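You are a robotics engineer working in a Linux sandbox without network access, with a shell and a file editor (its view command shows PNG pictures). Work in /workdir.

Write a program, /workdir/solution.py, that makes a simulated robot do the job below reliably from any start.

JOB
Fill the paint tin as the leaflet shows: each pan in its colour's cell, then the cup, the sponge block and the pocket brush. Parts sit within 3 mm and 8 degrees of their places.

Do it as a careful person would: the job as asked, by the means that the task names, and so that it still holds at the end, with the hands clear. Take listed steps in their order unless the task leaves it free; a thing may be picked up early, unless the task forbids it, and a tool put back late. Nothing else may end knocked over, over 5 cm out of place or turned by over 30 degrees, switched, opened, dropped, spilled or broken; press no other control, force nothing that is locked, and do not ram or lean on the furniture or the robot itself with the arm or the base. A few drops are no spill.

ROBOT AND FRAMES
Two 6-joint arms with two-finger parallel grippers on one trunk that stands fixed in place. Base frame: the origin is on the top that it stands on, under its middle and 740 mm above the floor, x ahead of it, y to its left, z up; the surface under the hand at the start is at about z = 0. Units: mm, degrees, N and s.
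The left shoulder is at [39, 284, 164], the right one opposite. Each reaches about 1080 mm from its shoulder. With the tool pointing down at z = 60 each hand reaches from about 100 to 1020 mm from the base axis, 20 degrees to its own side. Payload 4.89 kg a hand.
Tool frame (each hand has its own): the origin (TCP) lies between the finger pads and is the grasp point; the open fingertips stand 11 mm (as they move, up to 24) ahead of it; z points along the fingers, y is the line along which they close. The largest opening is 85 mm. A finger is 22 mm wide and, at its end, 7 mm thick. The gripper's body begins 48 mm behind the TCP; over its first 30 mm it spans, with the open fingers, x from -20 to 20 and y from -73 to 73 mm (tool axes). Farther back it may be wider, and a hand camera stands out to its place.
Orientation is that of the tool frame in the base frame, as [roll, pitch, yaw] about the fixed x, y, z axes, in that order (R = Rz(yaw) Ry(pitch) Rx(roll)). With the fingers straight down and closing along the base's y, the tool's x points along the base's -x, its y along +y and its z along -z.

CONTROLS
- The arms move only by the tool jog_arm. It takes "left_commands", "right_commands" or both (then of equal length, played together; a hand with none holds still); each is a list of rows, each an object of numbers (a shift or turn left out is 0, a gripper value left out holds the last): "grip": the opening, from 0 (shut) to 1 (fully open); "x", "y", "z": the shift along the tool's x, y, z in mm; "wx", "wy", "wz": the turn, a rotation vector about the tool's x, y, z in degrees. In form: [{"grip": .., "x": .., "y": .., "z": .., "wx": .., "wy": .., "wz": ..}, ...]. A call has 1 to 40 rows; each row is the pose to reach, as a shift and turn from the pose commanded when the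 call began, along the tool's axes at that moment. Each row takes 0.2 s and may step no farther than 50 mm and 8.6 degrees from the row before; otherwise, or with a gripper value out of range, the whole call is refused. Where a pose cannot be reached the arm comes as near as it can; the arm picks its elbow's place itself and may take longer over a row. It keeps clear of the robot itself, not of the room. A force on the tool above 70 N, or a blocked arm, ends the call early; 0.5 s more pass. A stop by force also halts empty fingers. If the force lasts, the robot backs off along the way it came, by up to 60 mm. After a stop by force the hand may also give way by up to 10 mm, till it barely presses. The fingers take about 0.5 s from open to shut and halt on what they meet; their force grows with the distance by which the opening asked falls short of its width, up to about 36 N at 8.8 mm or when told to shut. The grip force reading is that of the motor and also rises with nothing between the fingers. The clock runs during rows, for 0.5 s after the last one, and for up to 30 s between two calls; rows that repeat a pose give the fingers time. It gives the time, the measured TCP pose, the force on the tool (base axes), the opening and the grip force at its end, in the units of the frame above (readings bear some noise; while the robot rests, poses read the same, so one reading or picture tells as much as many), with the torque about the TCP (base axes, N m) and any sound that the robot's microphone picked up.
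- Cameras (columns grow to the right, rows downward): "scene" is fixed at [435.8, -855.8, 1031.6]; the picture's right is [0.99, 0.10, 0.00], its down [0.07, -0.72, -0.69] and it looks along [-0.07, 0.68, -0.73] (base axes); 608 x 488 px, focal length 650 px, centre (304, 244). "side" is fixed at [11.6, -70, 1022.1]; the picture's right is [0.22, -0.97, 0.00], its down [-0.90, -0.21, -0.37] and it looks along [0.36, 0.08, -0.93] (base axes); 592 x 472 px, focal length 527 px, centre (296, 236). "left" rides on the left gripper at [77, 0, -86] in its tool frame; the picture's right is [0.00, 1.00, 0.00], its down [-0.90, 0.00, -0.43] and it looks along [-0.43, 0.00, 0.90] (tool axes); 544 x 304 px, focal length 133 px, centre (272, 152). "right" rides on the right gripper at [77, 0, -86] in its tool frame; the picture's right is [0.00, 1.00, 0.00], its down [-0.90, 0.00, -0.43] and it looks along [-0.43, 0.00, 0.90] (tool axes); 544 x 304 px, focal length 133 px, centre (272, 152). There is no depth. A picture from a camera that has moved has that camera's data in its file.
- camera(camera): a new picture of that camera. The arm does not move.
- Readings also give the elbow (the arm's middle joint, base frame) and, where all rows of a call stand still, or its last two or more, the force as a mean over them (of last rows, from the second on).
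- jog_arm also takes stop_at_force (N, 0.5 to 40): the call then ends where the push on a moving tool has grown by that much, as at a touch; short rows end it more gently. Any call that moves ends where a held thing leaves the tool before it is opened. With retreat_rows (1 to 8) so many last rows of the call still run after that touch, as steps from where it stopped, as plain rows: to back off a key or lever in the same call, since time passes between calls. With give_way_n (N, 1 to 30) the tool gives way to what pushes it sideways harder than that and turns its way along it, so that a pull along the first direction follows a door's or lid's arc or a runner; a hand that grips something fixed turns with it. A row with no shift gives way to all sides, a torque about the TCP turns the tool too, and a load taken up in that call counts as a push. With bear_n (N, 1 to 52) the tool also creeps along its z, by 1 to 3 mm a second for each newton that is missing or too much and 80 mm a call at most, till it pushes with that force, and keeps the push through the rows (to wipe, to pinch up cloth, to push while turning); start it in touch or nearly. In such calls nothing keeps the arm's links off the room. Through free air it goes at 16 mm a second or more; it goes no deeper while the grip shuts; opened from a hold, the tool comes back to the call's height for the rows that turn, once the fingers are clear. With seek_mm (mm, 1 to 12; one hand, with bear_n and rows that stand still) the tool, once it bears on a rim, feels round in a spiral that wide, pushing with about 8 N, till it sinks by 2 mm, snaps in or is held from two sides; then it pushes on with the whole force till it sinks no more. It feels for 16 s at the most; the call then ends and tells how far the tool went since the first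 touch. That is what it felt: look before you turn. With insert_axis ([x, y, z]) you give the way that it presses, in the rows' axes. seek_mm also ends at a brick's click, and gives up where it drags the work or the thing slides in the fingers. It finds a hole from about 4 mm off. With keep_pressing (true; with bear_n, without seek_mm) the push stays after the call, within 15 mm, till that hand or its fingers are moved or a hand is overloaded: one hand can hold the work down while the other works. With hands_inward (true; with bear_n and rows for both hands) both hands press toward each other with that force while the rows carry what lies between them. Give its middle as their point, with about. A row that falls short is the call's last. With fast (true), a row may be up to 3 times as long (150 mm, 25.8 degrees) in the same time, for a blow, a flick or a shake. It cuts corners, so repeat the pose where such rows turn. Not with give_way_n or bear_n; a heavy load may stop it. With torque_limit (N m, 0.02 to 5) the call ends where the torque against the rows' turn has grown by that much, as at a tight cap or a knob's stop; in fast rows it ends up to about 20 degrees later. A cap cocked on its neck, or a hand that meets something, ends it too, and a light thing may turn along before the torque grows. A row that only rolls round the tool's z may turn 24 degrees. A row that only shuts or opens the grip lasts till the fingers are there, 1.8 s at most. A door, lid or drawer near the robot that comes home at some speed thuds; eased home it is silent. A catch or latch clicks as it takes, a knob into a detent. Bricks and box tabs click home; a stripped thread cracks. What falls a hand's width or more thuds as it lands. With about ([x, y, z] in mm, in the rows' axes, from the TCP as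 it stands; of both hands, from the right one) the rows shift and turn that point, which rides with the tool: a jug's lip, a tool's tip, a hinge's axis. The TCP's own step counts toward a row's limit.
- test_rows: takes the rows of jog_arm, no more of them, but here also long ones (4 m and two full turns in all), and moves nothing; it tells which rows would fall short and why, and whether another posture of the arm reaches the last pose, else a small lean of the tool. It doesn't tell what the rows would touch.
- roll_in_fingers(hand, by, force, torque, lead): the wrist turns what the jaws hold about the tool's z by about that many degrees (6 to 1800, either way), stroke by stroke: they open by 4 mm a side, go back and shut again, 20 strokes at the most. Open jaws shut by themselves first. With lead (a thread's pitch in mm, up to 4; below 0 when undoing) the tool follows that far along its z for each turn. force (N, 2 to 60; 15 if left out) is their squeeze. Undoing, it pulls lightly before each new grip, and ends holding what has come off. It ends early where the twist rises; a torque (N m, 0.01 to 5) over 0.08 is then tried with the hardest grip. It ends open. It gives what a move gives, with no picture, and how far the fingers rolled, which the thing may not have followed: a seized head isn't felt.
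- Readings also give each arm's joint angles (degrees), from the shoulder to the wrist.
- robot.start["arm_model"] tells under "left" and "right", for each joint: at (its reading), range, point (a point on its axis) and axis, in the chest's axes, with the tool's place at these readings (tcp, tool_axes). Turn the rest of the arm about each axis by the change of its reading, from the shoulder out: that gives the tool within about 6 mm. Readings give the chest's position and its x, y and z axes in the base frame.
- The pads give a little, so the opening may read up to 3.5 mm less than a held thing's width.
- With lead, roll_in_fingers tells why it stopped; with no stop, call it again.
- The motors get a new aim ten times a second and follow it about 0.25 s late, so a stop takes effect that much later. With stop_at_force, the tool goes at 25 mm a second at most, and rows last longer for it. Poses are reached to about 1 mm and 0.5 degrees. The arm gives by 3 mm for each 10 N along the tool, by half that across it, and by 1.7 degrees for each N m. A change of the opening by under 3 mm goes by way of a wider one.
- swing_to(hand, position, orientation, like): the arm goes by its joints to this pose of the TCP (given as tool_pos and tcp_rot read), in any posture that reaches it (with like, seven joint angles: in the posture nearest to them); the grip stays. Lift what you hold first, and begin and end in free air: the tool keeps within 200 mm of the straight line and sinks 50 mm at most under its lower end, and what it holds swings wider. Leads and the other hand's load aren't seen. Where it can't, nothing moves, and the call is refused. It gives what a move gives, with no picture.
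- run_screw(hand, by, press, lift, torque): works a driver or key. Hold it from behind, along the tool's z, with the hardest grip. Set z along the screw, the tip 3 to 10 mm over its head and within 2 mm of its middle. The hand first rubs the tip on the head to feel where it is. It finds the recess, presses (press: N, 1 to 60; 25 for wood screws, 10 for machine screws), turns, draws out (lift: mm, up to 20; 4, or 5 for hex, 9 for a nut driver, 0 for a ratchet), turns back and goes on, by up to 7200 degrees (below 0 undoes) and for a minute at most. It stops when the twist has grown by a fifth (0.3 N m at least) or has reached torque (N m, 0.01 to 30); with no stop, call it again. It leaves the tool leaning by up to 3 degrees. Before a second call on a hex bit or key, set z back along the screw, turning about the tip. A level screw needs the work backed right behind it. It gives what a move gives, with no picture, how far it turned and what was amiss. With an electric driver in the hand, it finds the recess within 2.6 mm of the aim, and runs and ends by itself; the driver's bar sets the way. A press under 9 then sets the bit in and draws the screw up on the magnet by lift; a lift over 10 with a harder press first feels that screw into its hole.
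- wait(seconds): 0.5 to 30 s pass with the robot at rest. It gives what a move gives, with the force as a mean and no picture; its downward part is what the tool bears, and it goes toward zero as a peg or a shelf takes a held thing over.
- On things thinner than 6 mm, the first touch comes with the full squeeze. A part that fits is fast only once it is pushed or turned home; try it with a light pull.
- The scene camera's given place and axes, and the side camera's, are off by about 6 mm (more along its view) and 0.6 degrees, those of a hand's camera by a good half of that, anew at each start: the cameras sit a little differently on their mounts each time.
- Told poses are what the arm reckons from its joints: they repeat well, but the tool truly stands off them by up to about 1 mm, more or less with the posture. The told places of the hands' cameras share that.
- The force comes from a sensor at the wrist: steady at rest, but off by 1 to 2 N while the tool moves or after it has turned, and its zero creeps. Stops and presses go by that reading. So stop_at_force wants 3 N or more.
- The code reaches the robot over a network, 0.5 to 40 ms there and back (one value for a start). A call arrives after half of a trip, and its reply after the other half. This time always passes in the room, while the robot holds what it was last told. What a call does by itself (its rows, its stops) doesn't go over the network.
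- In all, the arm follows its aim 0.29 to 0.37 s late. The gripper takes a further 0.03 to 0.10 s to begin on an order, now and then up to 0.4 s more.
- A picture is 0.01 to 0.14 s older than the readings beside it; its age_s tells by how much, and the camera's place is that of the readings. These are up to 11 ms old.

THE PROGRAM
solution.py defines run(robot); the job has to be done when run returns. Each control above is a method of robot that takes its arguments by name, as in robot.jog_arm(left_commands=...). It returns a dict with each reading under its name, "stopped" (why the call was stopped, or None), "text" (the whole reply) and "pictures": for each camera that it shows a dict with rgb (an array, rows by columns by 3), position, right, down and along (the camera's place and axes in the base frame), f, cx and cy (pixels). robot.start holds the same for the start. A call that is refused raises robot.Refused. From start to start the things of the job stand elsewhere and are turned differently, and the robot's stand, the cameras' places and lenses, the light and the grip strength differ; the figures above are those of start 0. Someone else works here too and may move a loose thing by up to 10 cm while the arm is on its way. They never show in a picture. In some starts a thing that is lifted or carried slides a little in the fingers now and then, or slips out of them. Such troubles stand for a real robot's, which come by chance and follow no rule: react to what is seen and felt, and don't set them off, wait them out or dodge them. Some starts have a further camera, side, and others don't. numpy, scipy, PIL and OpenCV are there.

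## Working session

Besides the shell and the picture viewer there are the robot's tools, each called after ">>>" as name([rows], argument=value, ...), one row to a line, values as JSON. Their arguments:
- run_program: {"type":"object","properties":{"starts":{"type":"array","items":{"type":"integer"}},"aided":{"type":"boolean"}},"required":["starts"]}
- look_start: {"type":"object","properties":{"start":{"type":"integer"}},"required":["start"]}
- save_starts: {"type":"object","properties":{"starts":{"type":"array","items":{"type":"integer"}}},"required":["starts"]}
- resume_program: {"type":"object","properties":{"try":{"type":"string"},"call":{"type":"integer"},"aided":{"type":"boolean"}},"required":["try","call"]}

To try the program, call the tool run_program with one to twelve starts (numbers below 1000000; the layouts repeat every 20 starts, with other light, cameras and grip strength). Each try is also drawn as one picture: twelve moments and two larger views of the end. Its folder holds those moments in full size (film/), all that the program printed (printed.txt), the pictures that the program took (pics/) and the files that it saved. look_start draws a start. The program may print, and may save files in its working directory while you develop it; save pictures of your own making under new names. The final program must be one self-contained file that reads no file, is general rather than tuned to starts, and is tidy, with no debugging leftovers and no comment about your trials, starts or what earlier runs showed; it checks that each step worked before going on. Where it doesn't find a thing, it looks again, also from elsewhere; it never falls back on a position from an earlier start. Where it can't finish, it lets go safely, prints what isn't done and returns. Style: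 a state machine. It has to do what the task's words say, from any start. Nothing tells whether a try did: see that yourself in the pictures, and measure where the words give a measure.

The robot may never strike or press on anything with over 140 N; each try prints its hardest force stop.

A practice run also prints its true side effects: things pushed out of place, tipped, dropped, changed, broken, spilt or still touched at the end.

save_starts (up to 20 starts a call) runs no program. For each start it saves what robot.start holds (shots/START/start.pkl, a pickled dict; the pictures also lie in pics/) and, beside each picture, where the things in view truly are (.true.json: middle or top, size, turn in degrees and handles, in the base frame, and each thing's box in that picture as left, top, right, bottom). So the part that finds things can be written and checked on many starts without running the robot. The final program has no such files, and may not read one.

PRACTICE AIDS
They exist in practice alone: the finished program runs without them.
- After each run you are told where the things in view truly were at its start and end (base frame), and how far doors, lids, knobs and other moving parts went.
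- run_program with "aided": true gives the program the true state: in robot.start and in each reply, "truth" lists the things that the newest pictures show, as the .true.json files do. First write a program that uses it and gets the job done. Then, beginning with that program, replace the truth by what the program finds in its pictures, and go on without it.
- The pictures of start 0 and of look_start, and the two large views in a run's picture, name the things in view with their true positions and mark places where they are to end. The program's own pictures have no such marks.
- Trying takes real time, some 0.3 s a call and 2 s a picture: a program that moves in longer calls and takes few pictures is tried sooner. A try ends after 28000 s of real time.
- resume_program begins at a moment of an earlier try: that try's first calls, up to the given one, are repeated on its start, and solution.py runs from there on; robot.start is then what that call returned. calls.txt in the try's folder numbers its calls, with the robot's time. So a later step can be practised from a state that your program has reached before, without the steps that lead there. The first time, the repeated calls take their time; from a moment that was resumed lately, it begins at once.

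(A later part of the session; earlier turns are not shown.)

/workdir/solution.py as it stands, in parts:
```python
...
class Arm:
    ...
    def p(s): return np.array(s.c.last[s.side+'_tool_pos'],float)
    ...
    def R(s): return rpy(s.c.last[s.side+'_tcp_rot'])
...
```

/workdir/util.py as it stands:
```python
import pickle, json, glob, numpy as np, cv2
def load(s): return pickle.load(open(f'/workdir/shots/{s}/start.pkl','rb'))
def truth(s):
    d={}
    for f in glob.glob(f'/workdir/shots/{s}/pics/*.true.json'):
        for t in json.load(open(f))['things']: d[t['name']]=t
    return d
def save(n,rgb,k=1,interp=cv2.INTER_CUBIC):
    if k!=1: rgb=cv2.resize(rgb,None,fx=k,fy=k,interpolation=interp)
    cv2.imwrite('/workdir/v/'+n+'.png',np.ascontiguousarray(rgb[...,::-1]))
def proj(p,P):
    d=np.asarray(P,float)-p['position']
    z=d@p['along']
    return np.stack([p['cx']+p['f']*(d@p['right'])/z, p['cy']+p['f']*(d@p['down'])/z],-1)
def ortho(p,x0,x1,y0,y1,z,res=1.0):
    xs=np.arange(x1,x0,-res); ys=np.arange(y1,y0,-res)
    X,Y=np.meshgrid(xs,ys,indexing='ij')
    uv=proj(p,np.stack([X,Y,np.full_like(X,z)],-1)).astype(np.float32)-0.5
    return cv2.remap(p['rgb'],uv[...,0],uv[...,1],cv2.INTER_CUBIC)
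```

View /workdir/v/a.png

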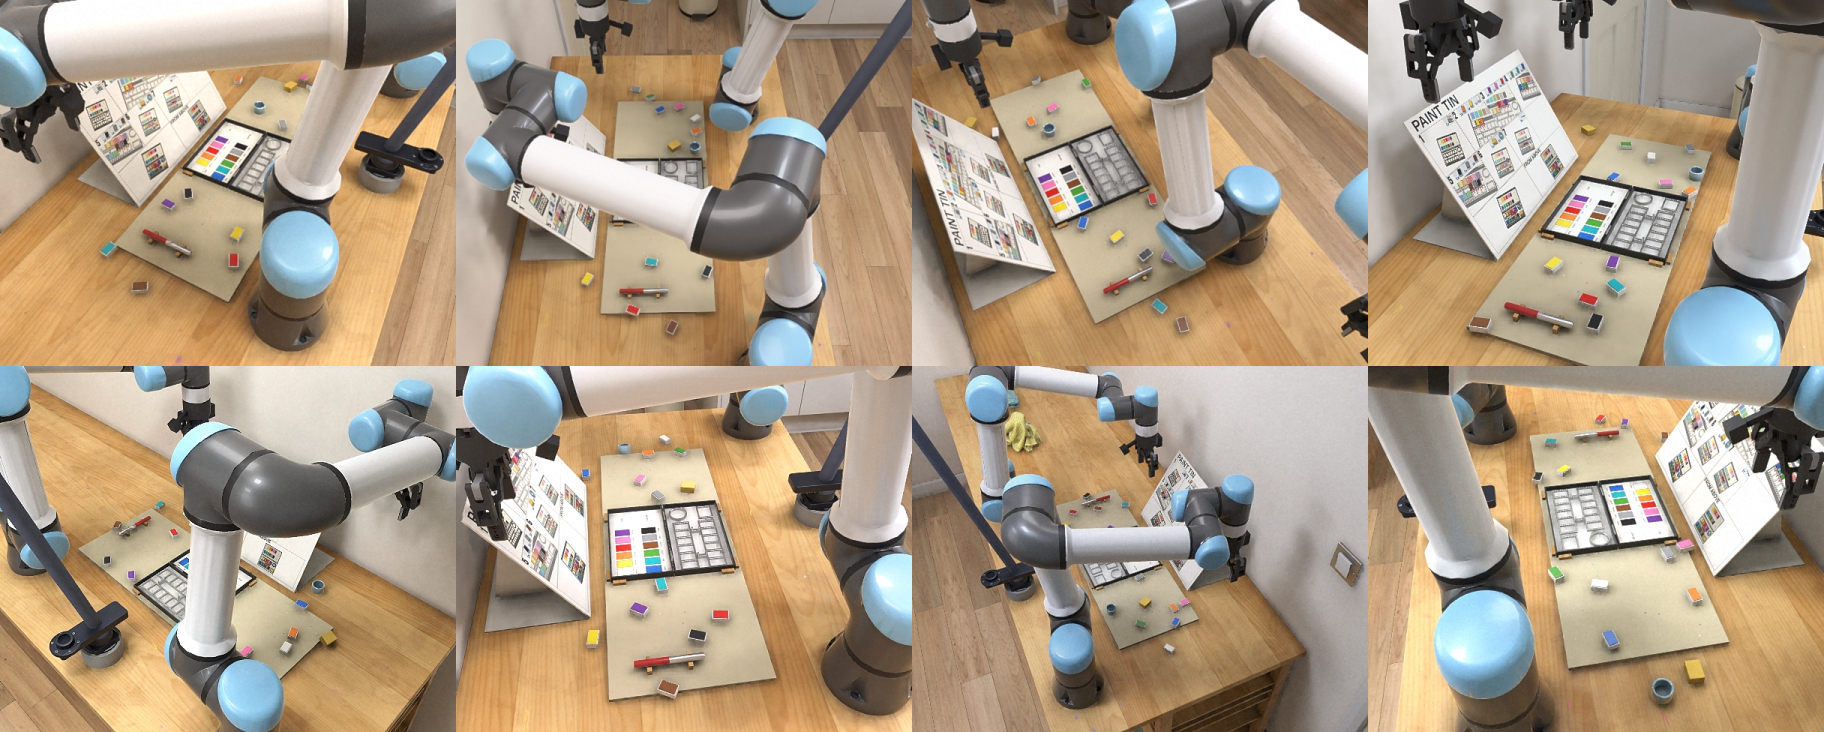

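```bash
mkdir -p /workdir/src; cd /workdir/src
cat > 00_head.py <<'EOF'
"""Fill the paint tin: twelve pans into their colours' cells, then the cup, the sponge block and the brush.

Each hand camera is calibrated on the colour chart in the lid. The parts are found by fitting their shapes to the
hand cameras' pictures, and every grip and every way is checked against a model of what stands on the table.
The state machine (class Job) is at the end of the file. Units are mm, degrees and N.
"""
import functools
import itertools
from dataclasses import dataclass, field

import cv2
import numpy as np
from scipy.optimize import least_squares, linear_sum_assignment
from scipy.spatial.transform import Rotation

EOF
cat > 10_geometry.py <<'EOF'
# ---------------------------------------------------------------------------------------------------------------------
# Geometry
# ---------------------------------------------------------------------------------------------------------------------

X, Y, Z = np.eye(3)
DOWN = np.diag([-1.0, 1.0, -1.0])  # the tool's axes with the fingers down, closing along y


def unit(v):
    return v / (np.linalg.norm(v, axis=-1, keepdims=True) + 1e-12)


def turn(vector):
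    """The matrix (or matrices) of a rotation vector."""
    return Rotation.from_rotvec(vector, degrees=True).as_matrix()


def turn_of(matrix):
    """The rotation vector of a matrix."""
    return Rotation.from_matrix(matrix).as_rotvec(degrees=True)


def angle(a, b):
    return np.degrees(np.arccos(np.clip(np.dot(unit(a), unit(b)), -1, 1)))


def grid(*axes):
    return np.array(list(itertools.product(*axes)), float)


class Pose:
    """A frame: its origin p and its axes, the columns of R."""

    def __init__(self, p=(0, 0, 0), R=np.eye(3)):
        self.p, self.R = np.array(p, float), np.array(R, float)

    def __matmul__(self, other):
        return Pose(self.world(other.p), self.R @ other.R)

    def inverse(self):
        return Pose(-self.p @ self.R, self.R.T)

    def world(self, points):
        return np.asarray(points, float) @ self.R.T + self.p

    def local(self, points):
        return (np.asarray(points, float) - self.p) @ self.R

    def shifted(self, shift):
        return Pose(self.p + shift, self.R)

    def nudged(self, step):
        """Shifted by step[:3] and turned about its origin by step[3:], both in the outer axes."""
        return Pose(self.p + step[:3], turn(step[3:]) @ self.R)

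    def gap(self, other):
        """The distance and the angle to another pose."""
        return np.linalg.norm(self.p - other.p), np.linalg.norm(turn_of(self.R.T @ other.R))


@dataclass
class Solid:
    """A box, or with round set a cylinder about its z."""
    pose: Pose
    half: np.ndarray
    round: bool = False

    def corners(self):
        return self.pose.world(grid((-1, 1), (-1, 1), (-1, 1)) * self.half)


def block(frame, xs, ys, zs, round=False):
    """The solid that spans these ranges of a frame."""
    low, high = np.array([xs, ys, zs], float).T
    return Solid(frame @ Pose((low + high) / 2), np.abs(high - low) / 2, round)


class Obstacles:
    """A set of solids, for the distance of points from them."""

    def __init__(self, solids):
        self.R = np.array([s.pose.R for s in solids])
        self.p = np.array([s.pose.p for s in solids])
        self.half = np.array([s.half for s in solids])
        self.round = np.array([s.round for s in solids])

    def _distances(self, points, which):
        local = (points[None] - self.p[which, None]) @ self.R[which]
        out = np.abs(local) - self.half[which, None]
        round_ = self.round[which]
        if round_.any():
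            out[round_, :, 0] = np.linalg.norm(local[round_, :, :2], axis=2) - self.half[which][round_, :1]
            out[round_, :, 1] = -1e3
        return np.linalg.norm(np.maximum(out, 0), axis=2) + np.minimum(out.max(2), 0)

    def distance(self, points, cap=1e3):
        """The signed distance of each point from the nearest solid, up to cap."""
        middle = points.mean(0)
        spread = np.linalg.norm(points - middle, axis=1).max()
        near = self._distances(middle[None], slice(None))[:, 0] < spread + cap
        return self._distances(points, near).min(0, initial=cap)


def along_line(a, b, step):
    """Points from a to b, at most step apart."""
    return np.linspace(a, b, int(np.ceil(np.linalg.norm(np.subtract(b, a)) / step)) + 1)


def balls(points, radius):
    points = np.atleast_2d(points)
    return np.column_stack([points, np.full(len(points), radius)])


EOF
cat > 20_arm.py <<'EOF'
# ---------------------------------------------------------------------------------------------------------------------
# The robot
# ---------------------------------------------------------------------------------------------------------------------

FULL_OPENING = 85.0
PAD_HALF_WIDTH = 11.0
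TWIST_LIMIT = 166.0


class Trouble(Exception):
    """A step didn't work; the state machine makes the hand safe and looks again."""


def tip_reach(opening):
    """How far the fingertips stand ahead of the TCP."""
    return np.interp(opening, (0, 12, 19, 30, 36, 43, 51, 68, 85), (24, 24.2, 24.1, 23.4, 23, 22, 20.8, 16.8, 11))


@functools.lru_cache(maxsize=None)
def _hand_shape(opening):
    tip, inner = tip_reach(opening), opening / 2
    across = np.linspace(-PAD_HALF_WIDTH, PAD_HALF_WIDTH, 9)
    finger = np.vstack([grid(across, inner + np.array([0, 3.6, 7.2]), (tip, tip - 4)),
                        grid(across[::2], inner + np.array([0, 6.5, 13.2]), tip - np.array([8, 12, 17, 23, 30, 37]))])
    links = [balls(along_line((x, inner + 22, tip - 54), (x, 60, -72), 12), 12) for x in (-7, 7)]
    links += [balls(along_line((x, inner + 7, tip - 46), (x, 13, -80), 12), 9) for x in (-11, 11)]
    links = np.vstack(links)
    body = [balls(grid((0,), (0,), (-112, -140, -170, -200)), 43), balls(grid((0,), (-18, 18), (-72,)), 24),
            balls(grid((-38,), (-8, 8), (-90, -108)), 19), balls((86, 0, -98), 23), balls((58, 0, -112), 11)]
    return np.vstack([finger, finger * (1, -1, 1)]), np.vstack([links, links * (1, -1, 1, 1)] + body)


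def hand_shape(opening):
    """In the tool frame: points on the fingers, and balls (x, y, z, radius) for the rest of the hand."""
    return _hand_shape(round(float(opening) * 2) / 2)


def hand_outline(opening):
    """The convex pieces of the hand that its own camera sees, each as points in the tool frame."""
    tip, inner = tip_reach(opening), opening / 2
    pieces = [grid((-11, 11), (inner, inner + 7.2), (tip, tip - 40)),
              grid((-9, 9), (inner + 7, inner + 13.5), (tip - 7, tip - 42)),
              np.vstack([grid((-19.5, 19.5), (inner, inner + 34), (tip - 39, tip - 50)),
                         grid((-19.5, 19.5), (5, 73), (-75,))])]
    return pieces + [p * (1, -1, 1) for p in pieces] + [grid((-20, 20), (-45, 45), (-46, -75))]


@dataclass
class Posture:
    twist: float        # of the last joint
    inward: np.ndarray  # the tool's x at no twist
    wrist: np.ndarray   # balls
    links: np.ndarray   # balls: upper arm and forearm
    stand: np.ndarray   # balls: foot and shoulder


class Arm:
    """One arm with its hand and camera. Poses are the told ones plus the offset that the calibration found."""

    def __init__(self, rig, side):
        self.rig, self.side = rig, side
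        self.sign = 1 if side == "left" else -1
        model = rig.robot.start["arm_model"][side]
        point, lateral = np.array(model["point"]), np.array(model["axis"][1])
        tool_axis = np.array(model["tool_axes"][2])

        def across(v, axis):
            return np.linalg.norm(v - (v @ axis) * axis)

        self.base = point[0] + rig.readings["chest position"]
        self.shoulder_out, self.wrist_out = (point[[1, 5]] - point[0]) @ lateral
        self.upper, self.fore = across(point[3] - point[1], lateral), across(point[4] - point[3], lateral)
        self.wrist_length = across(point[6] - point[5], tool_axis)
        self.tool_length = (model["tcp"] - point[5]) @ tool_axis
        self.offset = np.zeros(3)
        self.mount = Pose()  # the camera's true frame in its told frame
        self.balance = np.ones(3, np.float32)  # the colour of white in its pictures
        self.aim = self.pose  # the pose last commanded

    def reading(self, name):
        return self.rig.readings[f"{self.side}_{name}"]

    @property
    def pose(self):
        return Pose(self.reading("tool_pos") + self.offset,
                    Rotation.from_euler("xyz", self.reading("tcp_rot"), degrees=True).as_matrix())

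    @property
    def opening(self):
        return self.reading("opening")

    @property
    def force(self):
        return np.array(self.reading("ft_force"))

    def _plane(self, position, tool_axis):
        """The wrist point, and the forward and lateral directions of the arm's plane."""
        wrist = position - self.tool_length * tool_axis
        out = wrist - self.base
        heading = np.arctan2(out[1], out[0]) - np.arcsin(np.clip(self.wrist_out / np.hypot(*out[:2]), -1, 1))
        cos, sin = np.cos(heading), np.sin(heading)
        return wrist, np.array([cos, sin, 0]), np.array([-sin, cos, 0])

    def posture(self, pose):
        """How the arm stands with the tool at this pose; None where it is out of reach."""
        tool_axis = pose.R[:, 2]
        wrist, forward, lateral = self._plane(pose.p, tool_axis)
        inward = np.cross(lateral, tool_axis)
        if np.linalg.norm(inward) < 0.45:
            return None
        inward = unit(inward)
        knuckle = wrist + self.wrist_length * inward
        out, up = (knuckle - self.base) @ forward, knuckle[2] - self.base[2]
        span = np.hypot(out, up)
        if out < 30 or not 140 < span < self.upper + self.fore - 6:
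            return None
        lift = np.arctan2(up, out) + np.arccos((self.upper ** 2 + span ** 2 - self.fore ** 2) / (2 * self.upper * span))
        elbow = self.base + self.upper * (np.cos(lift) * forward + np.sin(lift) * Z)
        forearm_end, aside = knuckle - self.wrist_out * lateral, self.shoulder_out * lateral
        x = pose.R[:, 0]
        return Posture(
            np.degrees(np.arctan2(np.cross(inward, x) @ tool_axis, inward @ x)), inward,
            balls(np.vstack([np.linspace(wrist - 15 * tool_axis, knuckle + 15 * inward, 4),
                             np.linspace(knuckle, forearm_end - 0.1 * aside, 4)]), 48),
            np.vstack([balls(np.linspace(self.base + aside, elbow + aside, 10), 52),
                       balls(np.linspace(elbow, forearm_end, 10), 46)]),
            balls(np.vstack([np.linspace(self.base * (1, 1, 0), self.base + 15 * Z, 5),
                             np.linspace(self.base, self.base + 1.1 * aside, 4)]), 62))

    def twisted(self, position, tool_axis, twist):
        """The pose with this place and direction of the tool, and this twist of the last joint."""
        inward = unit(np.cross(self._plane(position, tool_axis)[2], tool_axis))
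        x = turn(twist * tool_axis) @ inward
        return Pose(position, np.column_stack([x, np.cross(tool_axis, x), tool_axis]))

    def between(self, start, goal, step=42.0, turn_step=7.5):
        """Poses on the straight way from start to goal, turning so that the last joint stays in its range."""
        a, b = self.posture(start), self.posture(goal)
        if a is None or b is None:
            return [start.nudged(t * np.r_[goal.p - start.p, turn_of(goal.R @ start.R.T)])
                    for t in np.linspace(0, 1, int(max(start.gap(goal) / np.array([step, turn_step]))) + 2)[1:]]
        count = int(np.linalg.norm(goal.p - start.p) / step) + 1
        while True:
            way = [self.twisted(start.p + t * (goal.p - start.p), unit((1 - t) * start.R[:, 2] + t * goal.R[:, 2]),
                                a.twist + t * (b.twist - a.twist)) for t in np.arange(1, count) / count] + [goal]
            widest = max(p.gap(q)[1] for p, q in zip([start] + way, way))
            if widest <= turn_step or count > 200:
                return way
            count = max(count + 1, int(count * widest / turn_step))

    def _rows(self, start, poses):
        keys = ("x", "y", "z", "wx", "wy", "wz")
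        return [dict(zip(keys, map(float, np.r_[start.local(p.p), turn_of(start.R.T @ p.R)]))) for p in poses]

    def way(self, goals, step=42.0, start=None):
        poses = [start or self.aim]
        for goal in goals:
            poses += self.between(poses[-1], goal, step)
        return poses[1:]

    def reaches(self, goals):
        """Asks the robot whether it can go through these poses."""
        poses = self.way(goals)
        stride = int(np.ceil(len(poses) / 40))
        poses = poses[::-stride][::-1]
        try:
            reply = self.rig.robot.test_rows(**{f"{self.side}_commands": self._rows(self.aim, poses)})
        except self.rig.robot.Refused:
            return False
        return "fall short" not in reply["text"]

    def move(self, goals, opening=None, step=42.0, settle=0, touch=None):
        """Goes through the poses. Returns why it stopped early, or None."""
        poses = self.way(goals, step)
        poses += poses[-1:] * settle
        while poses:
            count = 1
            while count < min(len(poses), 40) and self.aim.gap(poses[count])[1] < 160:
                count += 1
            rows = self._rows(self.aim, poses[:count])
            if opening is not None:
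                rows = [dict(row, grip=float(np.clip(opening / FULL_OPENING, 0, 1))) for row in rows]
            options = {"stop_at_force": touch} if touch else {}
            self.rig.readings = self.rig.robot.jog_arm(**{f"{self.side}_commands": rows}, **options)
            stopped = self.rig.readings["stopped"]
            distance, turned = self.pose.gap(poses[count - 1])
            if stopped or distance > 4 or turned > 2.5:
                self.aim = self.pose
                return stopped or "the arm fell short"
            self.aim, poses = poses[count - 1], poses[count:]
            if not touch:
                self.aim = self.aim.nudged(0.25 * np.r_[self.pose.p - self.aim.p, turn_of(self.pose.R @ self.aim.R.T)])
        return None

    def go(self, goals, **options):
        """As move, where a stop isn't expected."""
        stopped = self.move(goals, **options)
        if stopped:
            raise Trouble(f"the {self.side} arm stopped: {stopped}")

    def grip(self, opening):
        rows = [{"grip": float(np.clip(opening / FULL_OPENING, 0, 1))}] * 2
        self.rig.readings = self.rig.robot.jog_arm(**{f"{self.side}_commands": rows})

    def look(self):
        return View(self, self.rig.robot.camera(camera=self.side)["pictures"][self.side])


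class Rig:
    """The robot, its newest readings and its arms."""

    def __init__(self, robot):
        self.robot, self.readings = robot, robot.start
        self.left, self.right = Arm(self, "left"), Arm(self, "right")
        self.arms = (self.left, self.right)

    def other(self, arm):
        return self.right if arm is self.left else self.left


EOF
cat > ../build.py <<'EOF'
import sys,glob
def build(extra=(),upto='99'):
    return ''.join(open(f).read() for f in sorted(glob.glob('/workdir/src/[0-9]*.py')) if f.split('/')[-1][:2]<=upto)+''.join('\n\n'+open(f).read() for f in extra)
if __name__=='__main__':
    open('/workdir/solution.py','w').write(build(sys.argv[1:]).rstrip('\n')+'\n')
    open('/workdir/lib.py','w').write(build())
EOF
cd /workdir; python3 build.py; python3 -c "
from lib import *
from util import load
class Rb: pass
for s in (0,14,4):
    r=Rb(); r.start=load(s); rig=Rig(r)
    for a in rig.arms:
        P=a.posture(a.pose); print(a.base,a.shoulder_out,a.wrist_out,a.upper,a.fore,a.wrist_length,a.tool_length,P.twist,a.reading('joint angles'),P.links[9],a.reading('elbow'))
"
```

```text
[ 60.1 419.9 163.9] -137.99356999999998 -133.98549 425.0076666882381 391.9299007478849 99.99815312289968 242.06336 -8.658096593500206 [8.7, -0.4, 0.0, 99.5, 99.2, 90.0, 8.7] [ 36.7950087  283.86448546 588.89995091  52.        ] [55.9, 412.9, 589.1]
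[  60.1 -420.1  163.9] 138.02451 134.03448 425.0553998386462 392.027765407095 100.0400119984012 242.07999999999998 -1.1029507330239516 [-1.1, 4.0, 0.0, 96.7, 100.7, 90.0, -1.1] [  92.34498339 -282.67070891  587.92394896   52.        ] [90.2, -414.0, 588.0]
[ 60.1 420.  163.9] -137.964 -133.99774 425.07812949517245 392.03676992775394 100.06535993551248 242.05194000000003 96.38200753723787 [-96.4, -19.2, 0.0, 105.3, 86.2, 90.0, -96.4] [212.74018036 296.47881578 565.35855809  52.        ] [83.0, 282.2, 564.9]
[  60.1 -420.   163.9] 138.04110999999997 133.97236999999996 425.070621716044 392.00277905684607 99.99268986652737 242.00857 31.099709417404675 [31.1, 10.2, 0.0, 86.2, 96.5, 90.0, 31.1] [  53.36971434 -262.84773629  582.22792252   52.        ] [121.1, -375.2, 582.0]
[ 60.1 420.  163.8] -137.96761999999998 -134.04699000000002 425.0818266262339 391.99701072602363 100.01396315721189 242.04219 23.0020818429035 [-23.0, -9.9, 0.0, 108.2, 98.4, 90.0, -23.0] [ 46.75017333 264.44789475 582.55404258  52.        ] [-3.9, 385.2, 583.0]
[  60.1 -420.   163.8] 138.02742000000003 133.97397 425.04079898810284 392.05951073967344 100.08042842722006 242.03804 18.225512619391885 [18.2, 22.0, 0.0, 77.9, 99.9, 90.0, 18.2] [ 167.96581635 -239.16470931  557.97611899   52.        ] [209.1, -364.0, 558.0]
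```

```bash
cd /workdir && ls && cat build.py && cat util.py && for f in src/*.py; do echo "=== $f"; cat $f; done
```

```text
ba.npy
ba.py
ba2.py
ba3.py
ba4.py
base.py
build.py
lib.py
pics
runs
shots
solution.py
src
start0
util.py
v
import sys,glob
def build(extra=(),upto='99'):
    return ''.join(open(f).read() for f in sorted(glob.glob('/workdir/src/[0-9]*.py')) if f.split('/')[-1][:2]<=upto)+''.join('\n\n'+open(f).read() for f in extra)
if __name__=='__main__':
    open('/workdir/solution.py','w').write(build(sys.argv[1:]).rstrip('\n')+'\n')
    open('/workdir/lib.py','w').write(build())
import pickle, json, glob, numpy as np, cv2
def load(s): return pickle.load(open(f'/workdir/shots/{s}/start.pkl','rb'))
def truth(s):
    d={}
    for f in glob.glob(f'/workdir/shots/{s}/pics/*.true.json'):
        for t in json.load(open(f))['things']: d[t['name']]=t
    return d
def save(n,rgb,k=1,interp=cv2.INTER_CUBIC):
    if k!=1: rgb=cv2.resize(rgb,None,fx=k,fy=k,interpolation=interp)
    cv2.imwrite('/workdir/v/'+n+'.png',np.ascontiguousarray(rgb[...,::-1]))
def proj(p,P):
    d=np.asarray(P,float)-p['position']
    z=d@p['along']
    return np.stack([p['cx']+p['f']*(d@p['right'])/z, p['cy']+p['f']*(d@p['down'])/z],-1)
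def ortho(p,x0,x1,y0,y1,z,res=1.0):
    xs=np.arange(x1,x0,-res); ys=np.arange(y1,y0,-res)
    X,Y=np.meshgrid(xs,ys,indexing='ij')
    uv=proj(p,np.stack([X,Y,np.full_like(X,z)],-1)).astype(np.float32)-0.5
    return cv2.remap(p['rgb'],uv[...,0],uv[...,1],cv2.INTER_CUBIC)
=== src/00_head.py
"""Fill the paint tin: twelve pans into their colours' cells, then the cup, the sponge block and the brush.

Each hand camera is calibrated on the colour chart in the lid. The parts are found by fitting their shapes to the
hand cameras' pictures, and every grip and every way is checked against a model of what stands on the table.
The state machine (class Job) is at the end of the file. Units are mm, degrees and N.
"""
import functools
import itertools
from dataclasses import dataclass, field

import cv2
import numpy as np
from scipy.optimize import least_squares, linear_sum_assignment
from scipy.spatial.transform import Rotation

=== src/10_geometry.py
# ---------------------------------------------------------------------------------------------------------------------
# Geometry
# ---------------------------------------------------------------------------------------------------------------------

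X, Y, Z = np.eye(3)
DOWN = np.diag([-1.0, 1.0, -1.0])  # the tool's axes with the fingers down, closing along y


def unit(v):
    return v / (np.linalg.norm(v, axis=-1, keepdims=True) + 1e-12)


def turn(vector):
    """The matrix (or matrices) of a rotation vector."""
    return Rotation.from_rotvec(vector, degrees=True).as_matrix()


def turn_of(matrix):
    """The rotation vector of a matrix."""
    return Rotation.from_matrix(matrix).as_rotvec(degrees=True)


def angle(a, b):
    return np.degrees(np.arccos(np.clip(np.dot(unit(a), unit(b)), -1, 1)))


def grid(*axes):
    return np.array(list(itertools.product(*axes)), float)


class Pose:
    """A frame: its origin p and its axes, the columns of R."""

    def __init__(self, p=(0, 0, 0), R=np.eye(3)):
        self.p, self.R = np.array(p, float), np.array(R, float)

    def __matmul__(self, other):
        return Pose(self.world(other.p), self.R @ other.R)

    def inverse(self):
        return Pose(-self.p @ self.R, self.R.T)

    def world(self, points):
        return np.asarray(points, float) @ self.R.T + self.p

    def local(self, points):
        return (np.asarray(points, float) - self.p) @ self.R

    def shifted(self, shift):
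        return Pose(self.p + shift, self.R)

    def nudged(self, step):
        """Shifted by step[:3] and turned about its origin by step[3:], both in the outer axes."""
        return Pose(self.p + step[:3], turn(step[3:]) @ self.R)

    def gap(self, other):
        """The distance and the angle to another pose."""
        return np.linalg.norm(self.p - other.p), np.linalg.norm(turn_of(self.R.T @ other.R))


@dataclass
class Solid:
    """A box, or with round set a cylinder about its z."""
    pose: Pose
    half: np.ndarray
    round: bool = False

    def corners(self):
        return self.pose.world(grid((-1, 1), (-1, 1), (-1, 1)) * self.half)


def block(frame, xs, ys, zs, round=False):
    """The solid that spans these ranges of a frame."""
    low, high = np.array([xs, ys, zs], float).T
    return Solid(frame @ Pose((low + high) / 2), np.abs(high - low) / 2, round)


class Obstacles:
    """A set of solids, for the distance of points from them."""

    def __init__(self, solids):
        self.R = np.array([s.pose.R for s in solids])
        self.p = np.array([s.pose.p for s in solids])
        self.half = np.array([s.half for s in solids])
        self.round = np.array([s.round for s in solids])

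    def _distances(self, points, which):
        local = (points[None] - self.p[which, None]) @ self.R[which]
        out = np.abs(local) - self.half[which, None]
        round_ = self.round[which]
        if round_.any():
            out[round_, :, 0] = np.linalg.norm(local[round_, :, :2], axis=2) - self.half[which][round_, :1]
            out[round_, :, 1] = -1e3
        return np.linalg.norm(np.maximum(out, 0), axis=2) + np.minimum(out.max(2), 0)

    def distance(self, points, cap=1e3):
        """The signed distance of each point from the nearest solid, up to cap."""
        middle = points.mean(0)
        spread = np.linalg.norm(points - middle, axis=1).max()
        near = self._distances(middle[None], slice(None))[:, 0] < spread + cap
        return self._distances(points, near).min(0, initial=cap)


def along_line(a, b, step):
    """Points from a to b, at most step apart."""
    return np.linspace(a, b, int(np.ceil(np.linalg.norm(np.subtract(b, a)) / step)) + 1)


def balls(points, radius):
    points = np.atleast_2d(points)
    return np.column_stack([points, np.full(len(points), radius)])


=== src/20_arm.py
# ---------------------------------------------------------------------------------------------------------------------
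# The robot
# ---------------------------------------------------------------------------------------------------------------------

FULL_OPENING = 85.0
PAD_HALF_WIDTH = 11.0
TWIST_LIMIT = 166.0


class Trouble(Exception):
    """A step didn't work; the state machine makes the hand safe and looks again."""


def tip_reach(opening):
    """How far the fingertips stand ahead of the TCP."""
    return np.interp(opening, (0, 12, 19, 30, 36, 43, 51, 68, 85), (24, 24.2, 24.1, 23.4, 23, 22, 20.8, 16.8, 11))


@functools.lru_cache(maxsize=None)
def _hand_shape(opening):
    tip, inner = tip_reach(opening), opening / 2
    across = np.linspace(-PAD_HALF_WIDTH, PAD_HALF_WIDTH, 9)
    finger = np.vstack([grid(across, inner + np.array([0, 3.6, 7.2]), (tip, tip - 4)),
                        grid(across[::2], inner + np.array([0, 6.5, 13.2]), tip - np.array([8, 12, 17, 23, 30, 37]))])
    links = [balls(along_line((x, inner + 22, tip - 54), (x, 60, -72), 12), 12) for x in (-7, 7)]
    links += [balls(along_line((x, inner + 7, tip - 46), (x, 13, -80), 12), 9) for x in (-11, 11)]
    links = np.vstack(links)
    body = [balls(grid((0,), (0,), (-112, -140, -170, -200)), 43), balls(grid((0,), (-18, 18), (-72,)), 24),
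            balls(grid((-38,), (-8, 8), (-90, -108)), 19), balls((86, 0, -98), 23), balls((58, 0, -112), 11)]
    return np.vstack([finger, finger * (1, -1, 1)]), np.vstack([links, links * (1, -1, 1, 1)] + body)


def hand_shape(opening):
    """In the tool frame: points on the fingers, and balls (x, y, z, radius) for the rest of the hand."""
    return _hand_shape(round(float(opening) * 2) / 2)


def hand_outline(opening):
    """The convex pieces of the hand that its own camera sees, each as points in the tool frame."""
    tip, inner = tip_reach(opening), opening / 2
    pieces = [grid((-11, 11), (inner, inner + 7.2), (tip, tip - 40)),
              grid((-9, 9), (inner + 7, inner + 13.5), (tip - 7, tip - 42)),
              np.vstack([grid((-19.5, 19.5), (inner, inner + 34), (tip - 39, tip - 50)),
                         grid((-19.5, 19.5), (5, 73), (-75,))])]
    return pieces + [p * (1, -1, 1) for p in pieces] + [grid((-20, 20), (-45, 45), (-46, -75))]


@dataclass
class Posture:
    twist: float        # of the last joint
    inward: np.ndarray  # the tool's x at no twist
    wrist: np.ndarray   # balls
    links: np.ndarray   # balls: upper arm and forearm
    stand: np.ndarray   # balls: foot and shoulder


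class Arm:
    """One arm with its hand and camera. Poses are the told ones plus the offset that the calibration found."""

    def __init__(self, rig, side):
        self.rig, self.side = rig, side
        self.sign = 1 if side == "left" else -1
        model = rig.robot.start["arm_model"][side]
        point, lateral = np.array(model["point"]), np.array(model["axis"][1])
        tool_axis = np.array(model["tool_axes"][2])

        def across(v, axis):
            return np.linalg.norm(v - (v @ axis) * axis)

        self.base = point[0] + rig.readings["chest position"]
        self.shoulder_out, self.wrist_out = (point[[1, 5]] - point[0]) @ lateral
        self.upper, self.fore = across(point[3] - point[1], lateral), across(point[4] - point[3], lateral)
        self.wrist_length = across(point[6] - point[5], tool_axis)
        self.tool_length = (model["tcp"] - point[5]) @ tool_axis
        self.offset = np.zeros(3)
        self.mount = Pose()  # the camera's true frame in its told frame
        self.balance = np.ones(3, np.float32)  # the colour of white in its pictures
        self.aim = self.pose  # the pose last commanded

    def reading(self, name):
        return self.rig.readings[f"{self.side}_{name}"]

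    @property
    def pose(self):
        return Pose(self.reading("tool_pos") + self.offset,
                    Rotation.from_euler("xyz", self.reading("tcp_rot"), degrees=True).as_matrix())

    @property
    def opening(self):
        return self.reading("opening")

    @property
    def force(self):
        return np.array(self.reading("ft_force"))

    def _plane(self, position, tool_axis):
        """The wrist point, and the forward and lateral directions of the arm's plane."""
        wrist = position - self.tool_length * tool_axis
        out = wrist - self.base
        heading = np.arctan2(out[1], out[0]) - np.arcsin(np.clip(self.wrist_out / np.hypot(*out[:2]), -1, 1))
        cos, sin = np.cos(heading), np.sin(heading)
        return wrist, np.array([cos, sin, 0]), np.array([-sin, cos, 0])

    def posture(self, pose):
        """How the arm stands with the tool at this pose; None where it is out of reach."""
        tool_axis = pose.R[:, 2]
        wrist, forward, lateral = self._plane(pose.p, tool_axis)
        inward = np.cross(lateral, tool_axis)
        if np.linalg.norm(inward) < 0.45:
            return None
        inward = unit(inward)
        knuckle = wrist + self.wrist_length * inward
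        out, up = (knuckle - self.base) @ forward, knuckle[2] - self.base[2]
        span = np.hypot(out, up)
        if out < 30 or not 140 < span < self.upper + self.fore - 6:
            return None
        lift = np.arctan2(up, out) + np.arccos((self.upper ** 2 + span ** 2 - self.fore ** 2) / (2 * self.upper * span))
        elbow = self.base + self.upper * (np.cos(lift) * forward + np.sin(lift) * Z)
        forearm_end, aside = knuckle - self.wrist_out * lateral, self.shoulder_out * lateral
        x = pose.R[:, 0]
        return Posture(
            np.degrees(np.arctan2(np.cross(inward, x) @ tool_axis, inward @ x)), inward,
            balls(np.vstack([np.linspace(wrist - 15 * tool_axis, knuckle + 15 * inward, 4),
                             np.linspace(knuckle, forearm_end - 0.1 * aside, 4)]), 48),
            np.vstack([balls(np.linspace(self.base + aside, elbow + aside, 10), 52),
                       balls(np.linspace(elbow, forearm_end, 10), 46)]),
            balls(np.vstack([np.linspace(self.base * (1, 1, 0), self.base + 15 * Z, 5),
                             np.linspace(self.base, self.base + 1.1 * aside, 4)]), 62))

    def twisted(self, position, tool_axis, twist):
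        """The pose with this place and direction of the tool, and this twist of the last joint."""
        inward = unit(np.cross(self._plane(position, tool_axis)[2], tool_axis))
        x = turn(twist * tool_axis) @ inward
        return Pose(position, np.column_stack([x, np.cross(tool_axis, x), tool_axis]))

    def between(self, start, goal, step=42.0, turn_step=7.5):
        """Poses on the straight way from start to goal, turning so that the last joint stays in its range."""
        a, b = self.posture(start), self.posture(goal)
        if a is None or b is None:
            return [start.nudged(t * np.r_[goal.p - start.p, turn_of(goal.R @ start.R.T)])
                    for t in np.linspace(0, 1, int(max(start.gap(goal) / np.array([step, turn_step]))) + 2)[1:]]
        count = int(np.linalg.norm(goal.p - start.p) / step) + 1
        while True:
            way = [self.twisted(start.p + t * (goal.p - start.p), unit((1 - t) * start.R[:, 2] + t * goal.R[:, 2]),
                                a.twist + t * (b.twist - a.twist)) for t in np.arange(1, count) / count] + [goal]
            widest = max(p.gap(q)[1] for p, q in zip([start] + way, way))
            if widest <= turn_step or count > 200:
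                return way
            count = max(count + 1, int(count * widest / turn_step))

    def _rows(self, start, poses):
        keys = ("x", "y", "z", "wx", "wy", "wz")
        return [dict(zip(keys, map(float, np.r_[start.local(p.p), turn_of(start.R.T @ p.R)]))) for p in poses]

    def way(self, goals, step=42.0, start=None):
        poses = [start or self.aim]
        for goal in goals:
            poses += self.between(poses[-1], goal, step)
        return poses[1:]

    def reaches(self, goals):
        """Asks the robot whether it can go through these poses."""
        poses = self.way(goals)
        stride = int(np.ceil(len(poses) / 40))
        poses = poses[::-stride][::-1]
        try:
            reply = self.rig.robot.test_rows(**{f"{self.side}_commands": self._rows(self.aim, poses)})
        except self.rig.robot.Refused:
            return False
        return "fall short" not in reply["text"]

    def move(self, goals, opening=None, step=42.0, settle=0, touch=None):
        """Goes through the poses. Returns why it stopped early, or None."""
        poses = self.way(goals, step)
        poses += poses[-1:] * settle
        while poses:
            count = 1
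            while count < min(len(poses), 40) and self.aim.gap(poses[count])[1] < 160:
                count += 1
            rows = self._rows(self.aim, poses[:count])
            if opening is not None:
                rows = [dict(row, grip=float(np.clip(opening / FULL_OPENING, 0, 1))) for row in rows]
            options = {"stop_at_force": touch} if touch else {}
            self.rig.readings = self.rig.robot.jog_arm(**{f"{self.side}_commands": rows}, **options)
            stopped = self.rig.readings["stopped"]
            distance, turned = self.pose.gap(poses[count - 1])
            if stopped or distance > 4 or turned > 2.5:
                self.aim = self.pose
                return stopped or "the arm fell short"
            self.aim, poses = poses[count - 1], poses[count:]
            if not touch:
                self.aim = self.aim.nudged(0.25 * np.r_[self.pose.p - self.aim.p, turn_of(self.pose.R @ self.aim.R.T)])
        return None

    def go(self, goals, **options):
        """As move, where a stop isn't expected."""
        stopped = self.move(goals, **options)
        if stopped:
            raise Trouble(f"the {self.side} arm stopped: {stopped}")

    def grip(self, opening):
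        rows = [{"grip": float(np.clip(opening / FULL_OPENING, 0, 1))}] * 2
        self.rig.readings = self.rig.robot.jog_arm(**{f"{self.side}_commands": rows})

    def look(self):
        return View(self, self.rig.robot.camera(camera=self.side)["pictures"][self.side])


class Rig:
    """The robot, its newest readings and its arms."""

    def __init__(self, robot):
        self.robot, self.readings = robot, robot.start
        self.left, self.right = Arm(self, "left"), Arm(self, "right")
        self.arms = (self.left, self.right)

    def other(self, arm):
        return self.right if arm is self.left else self.left
```

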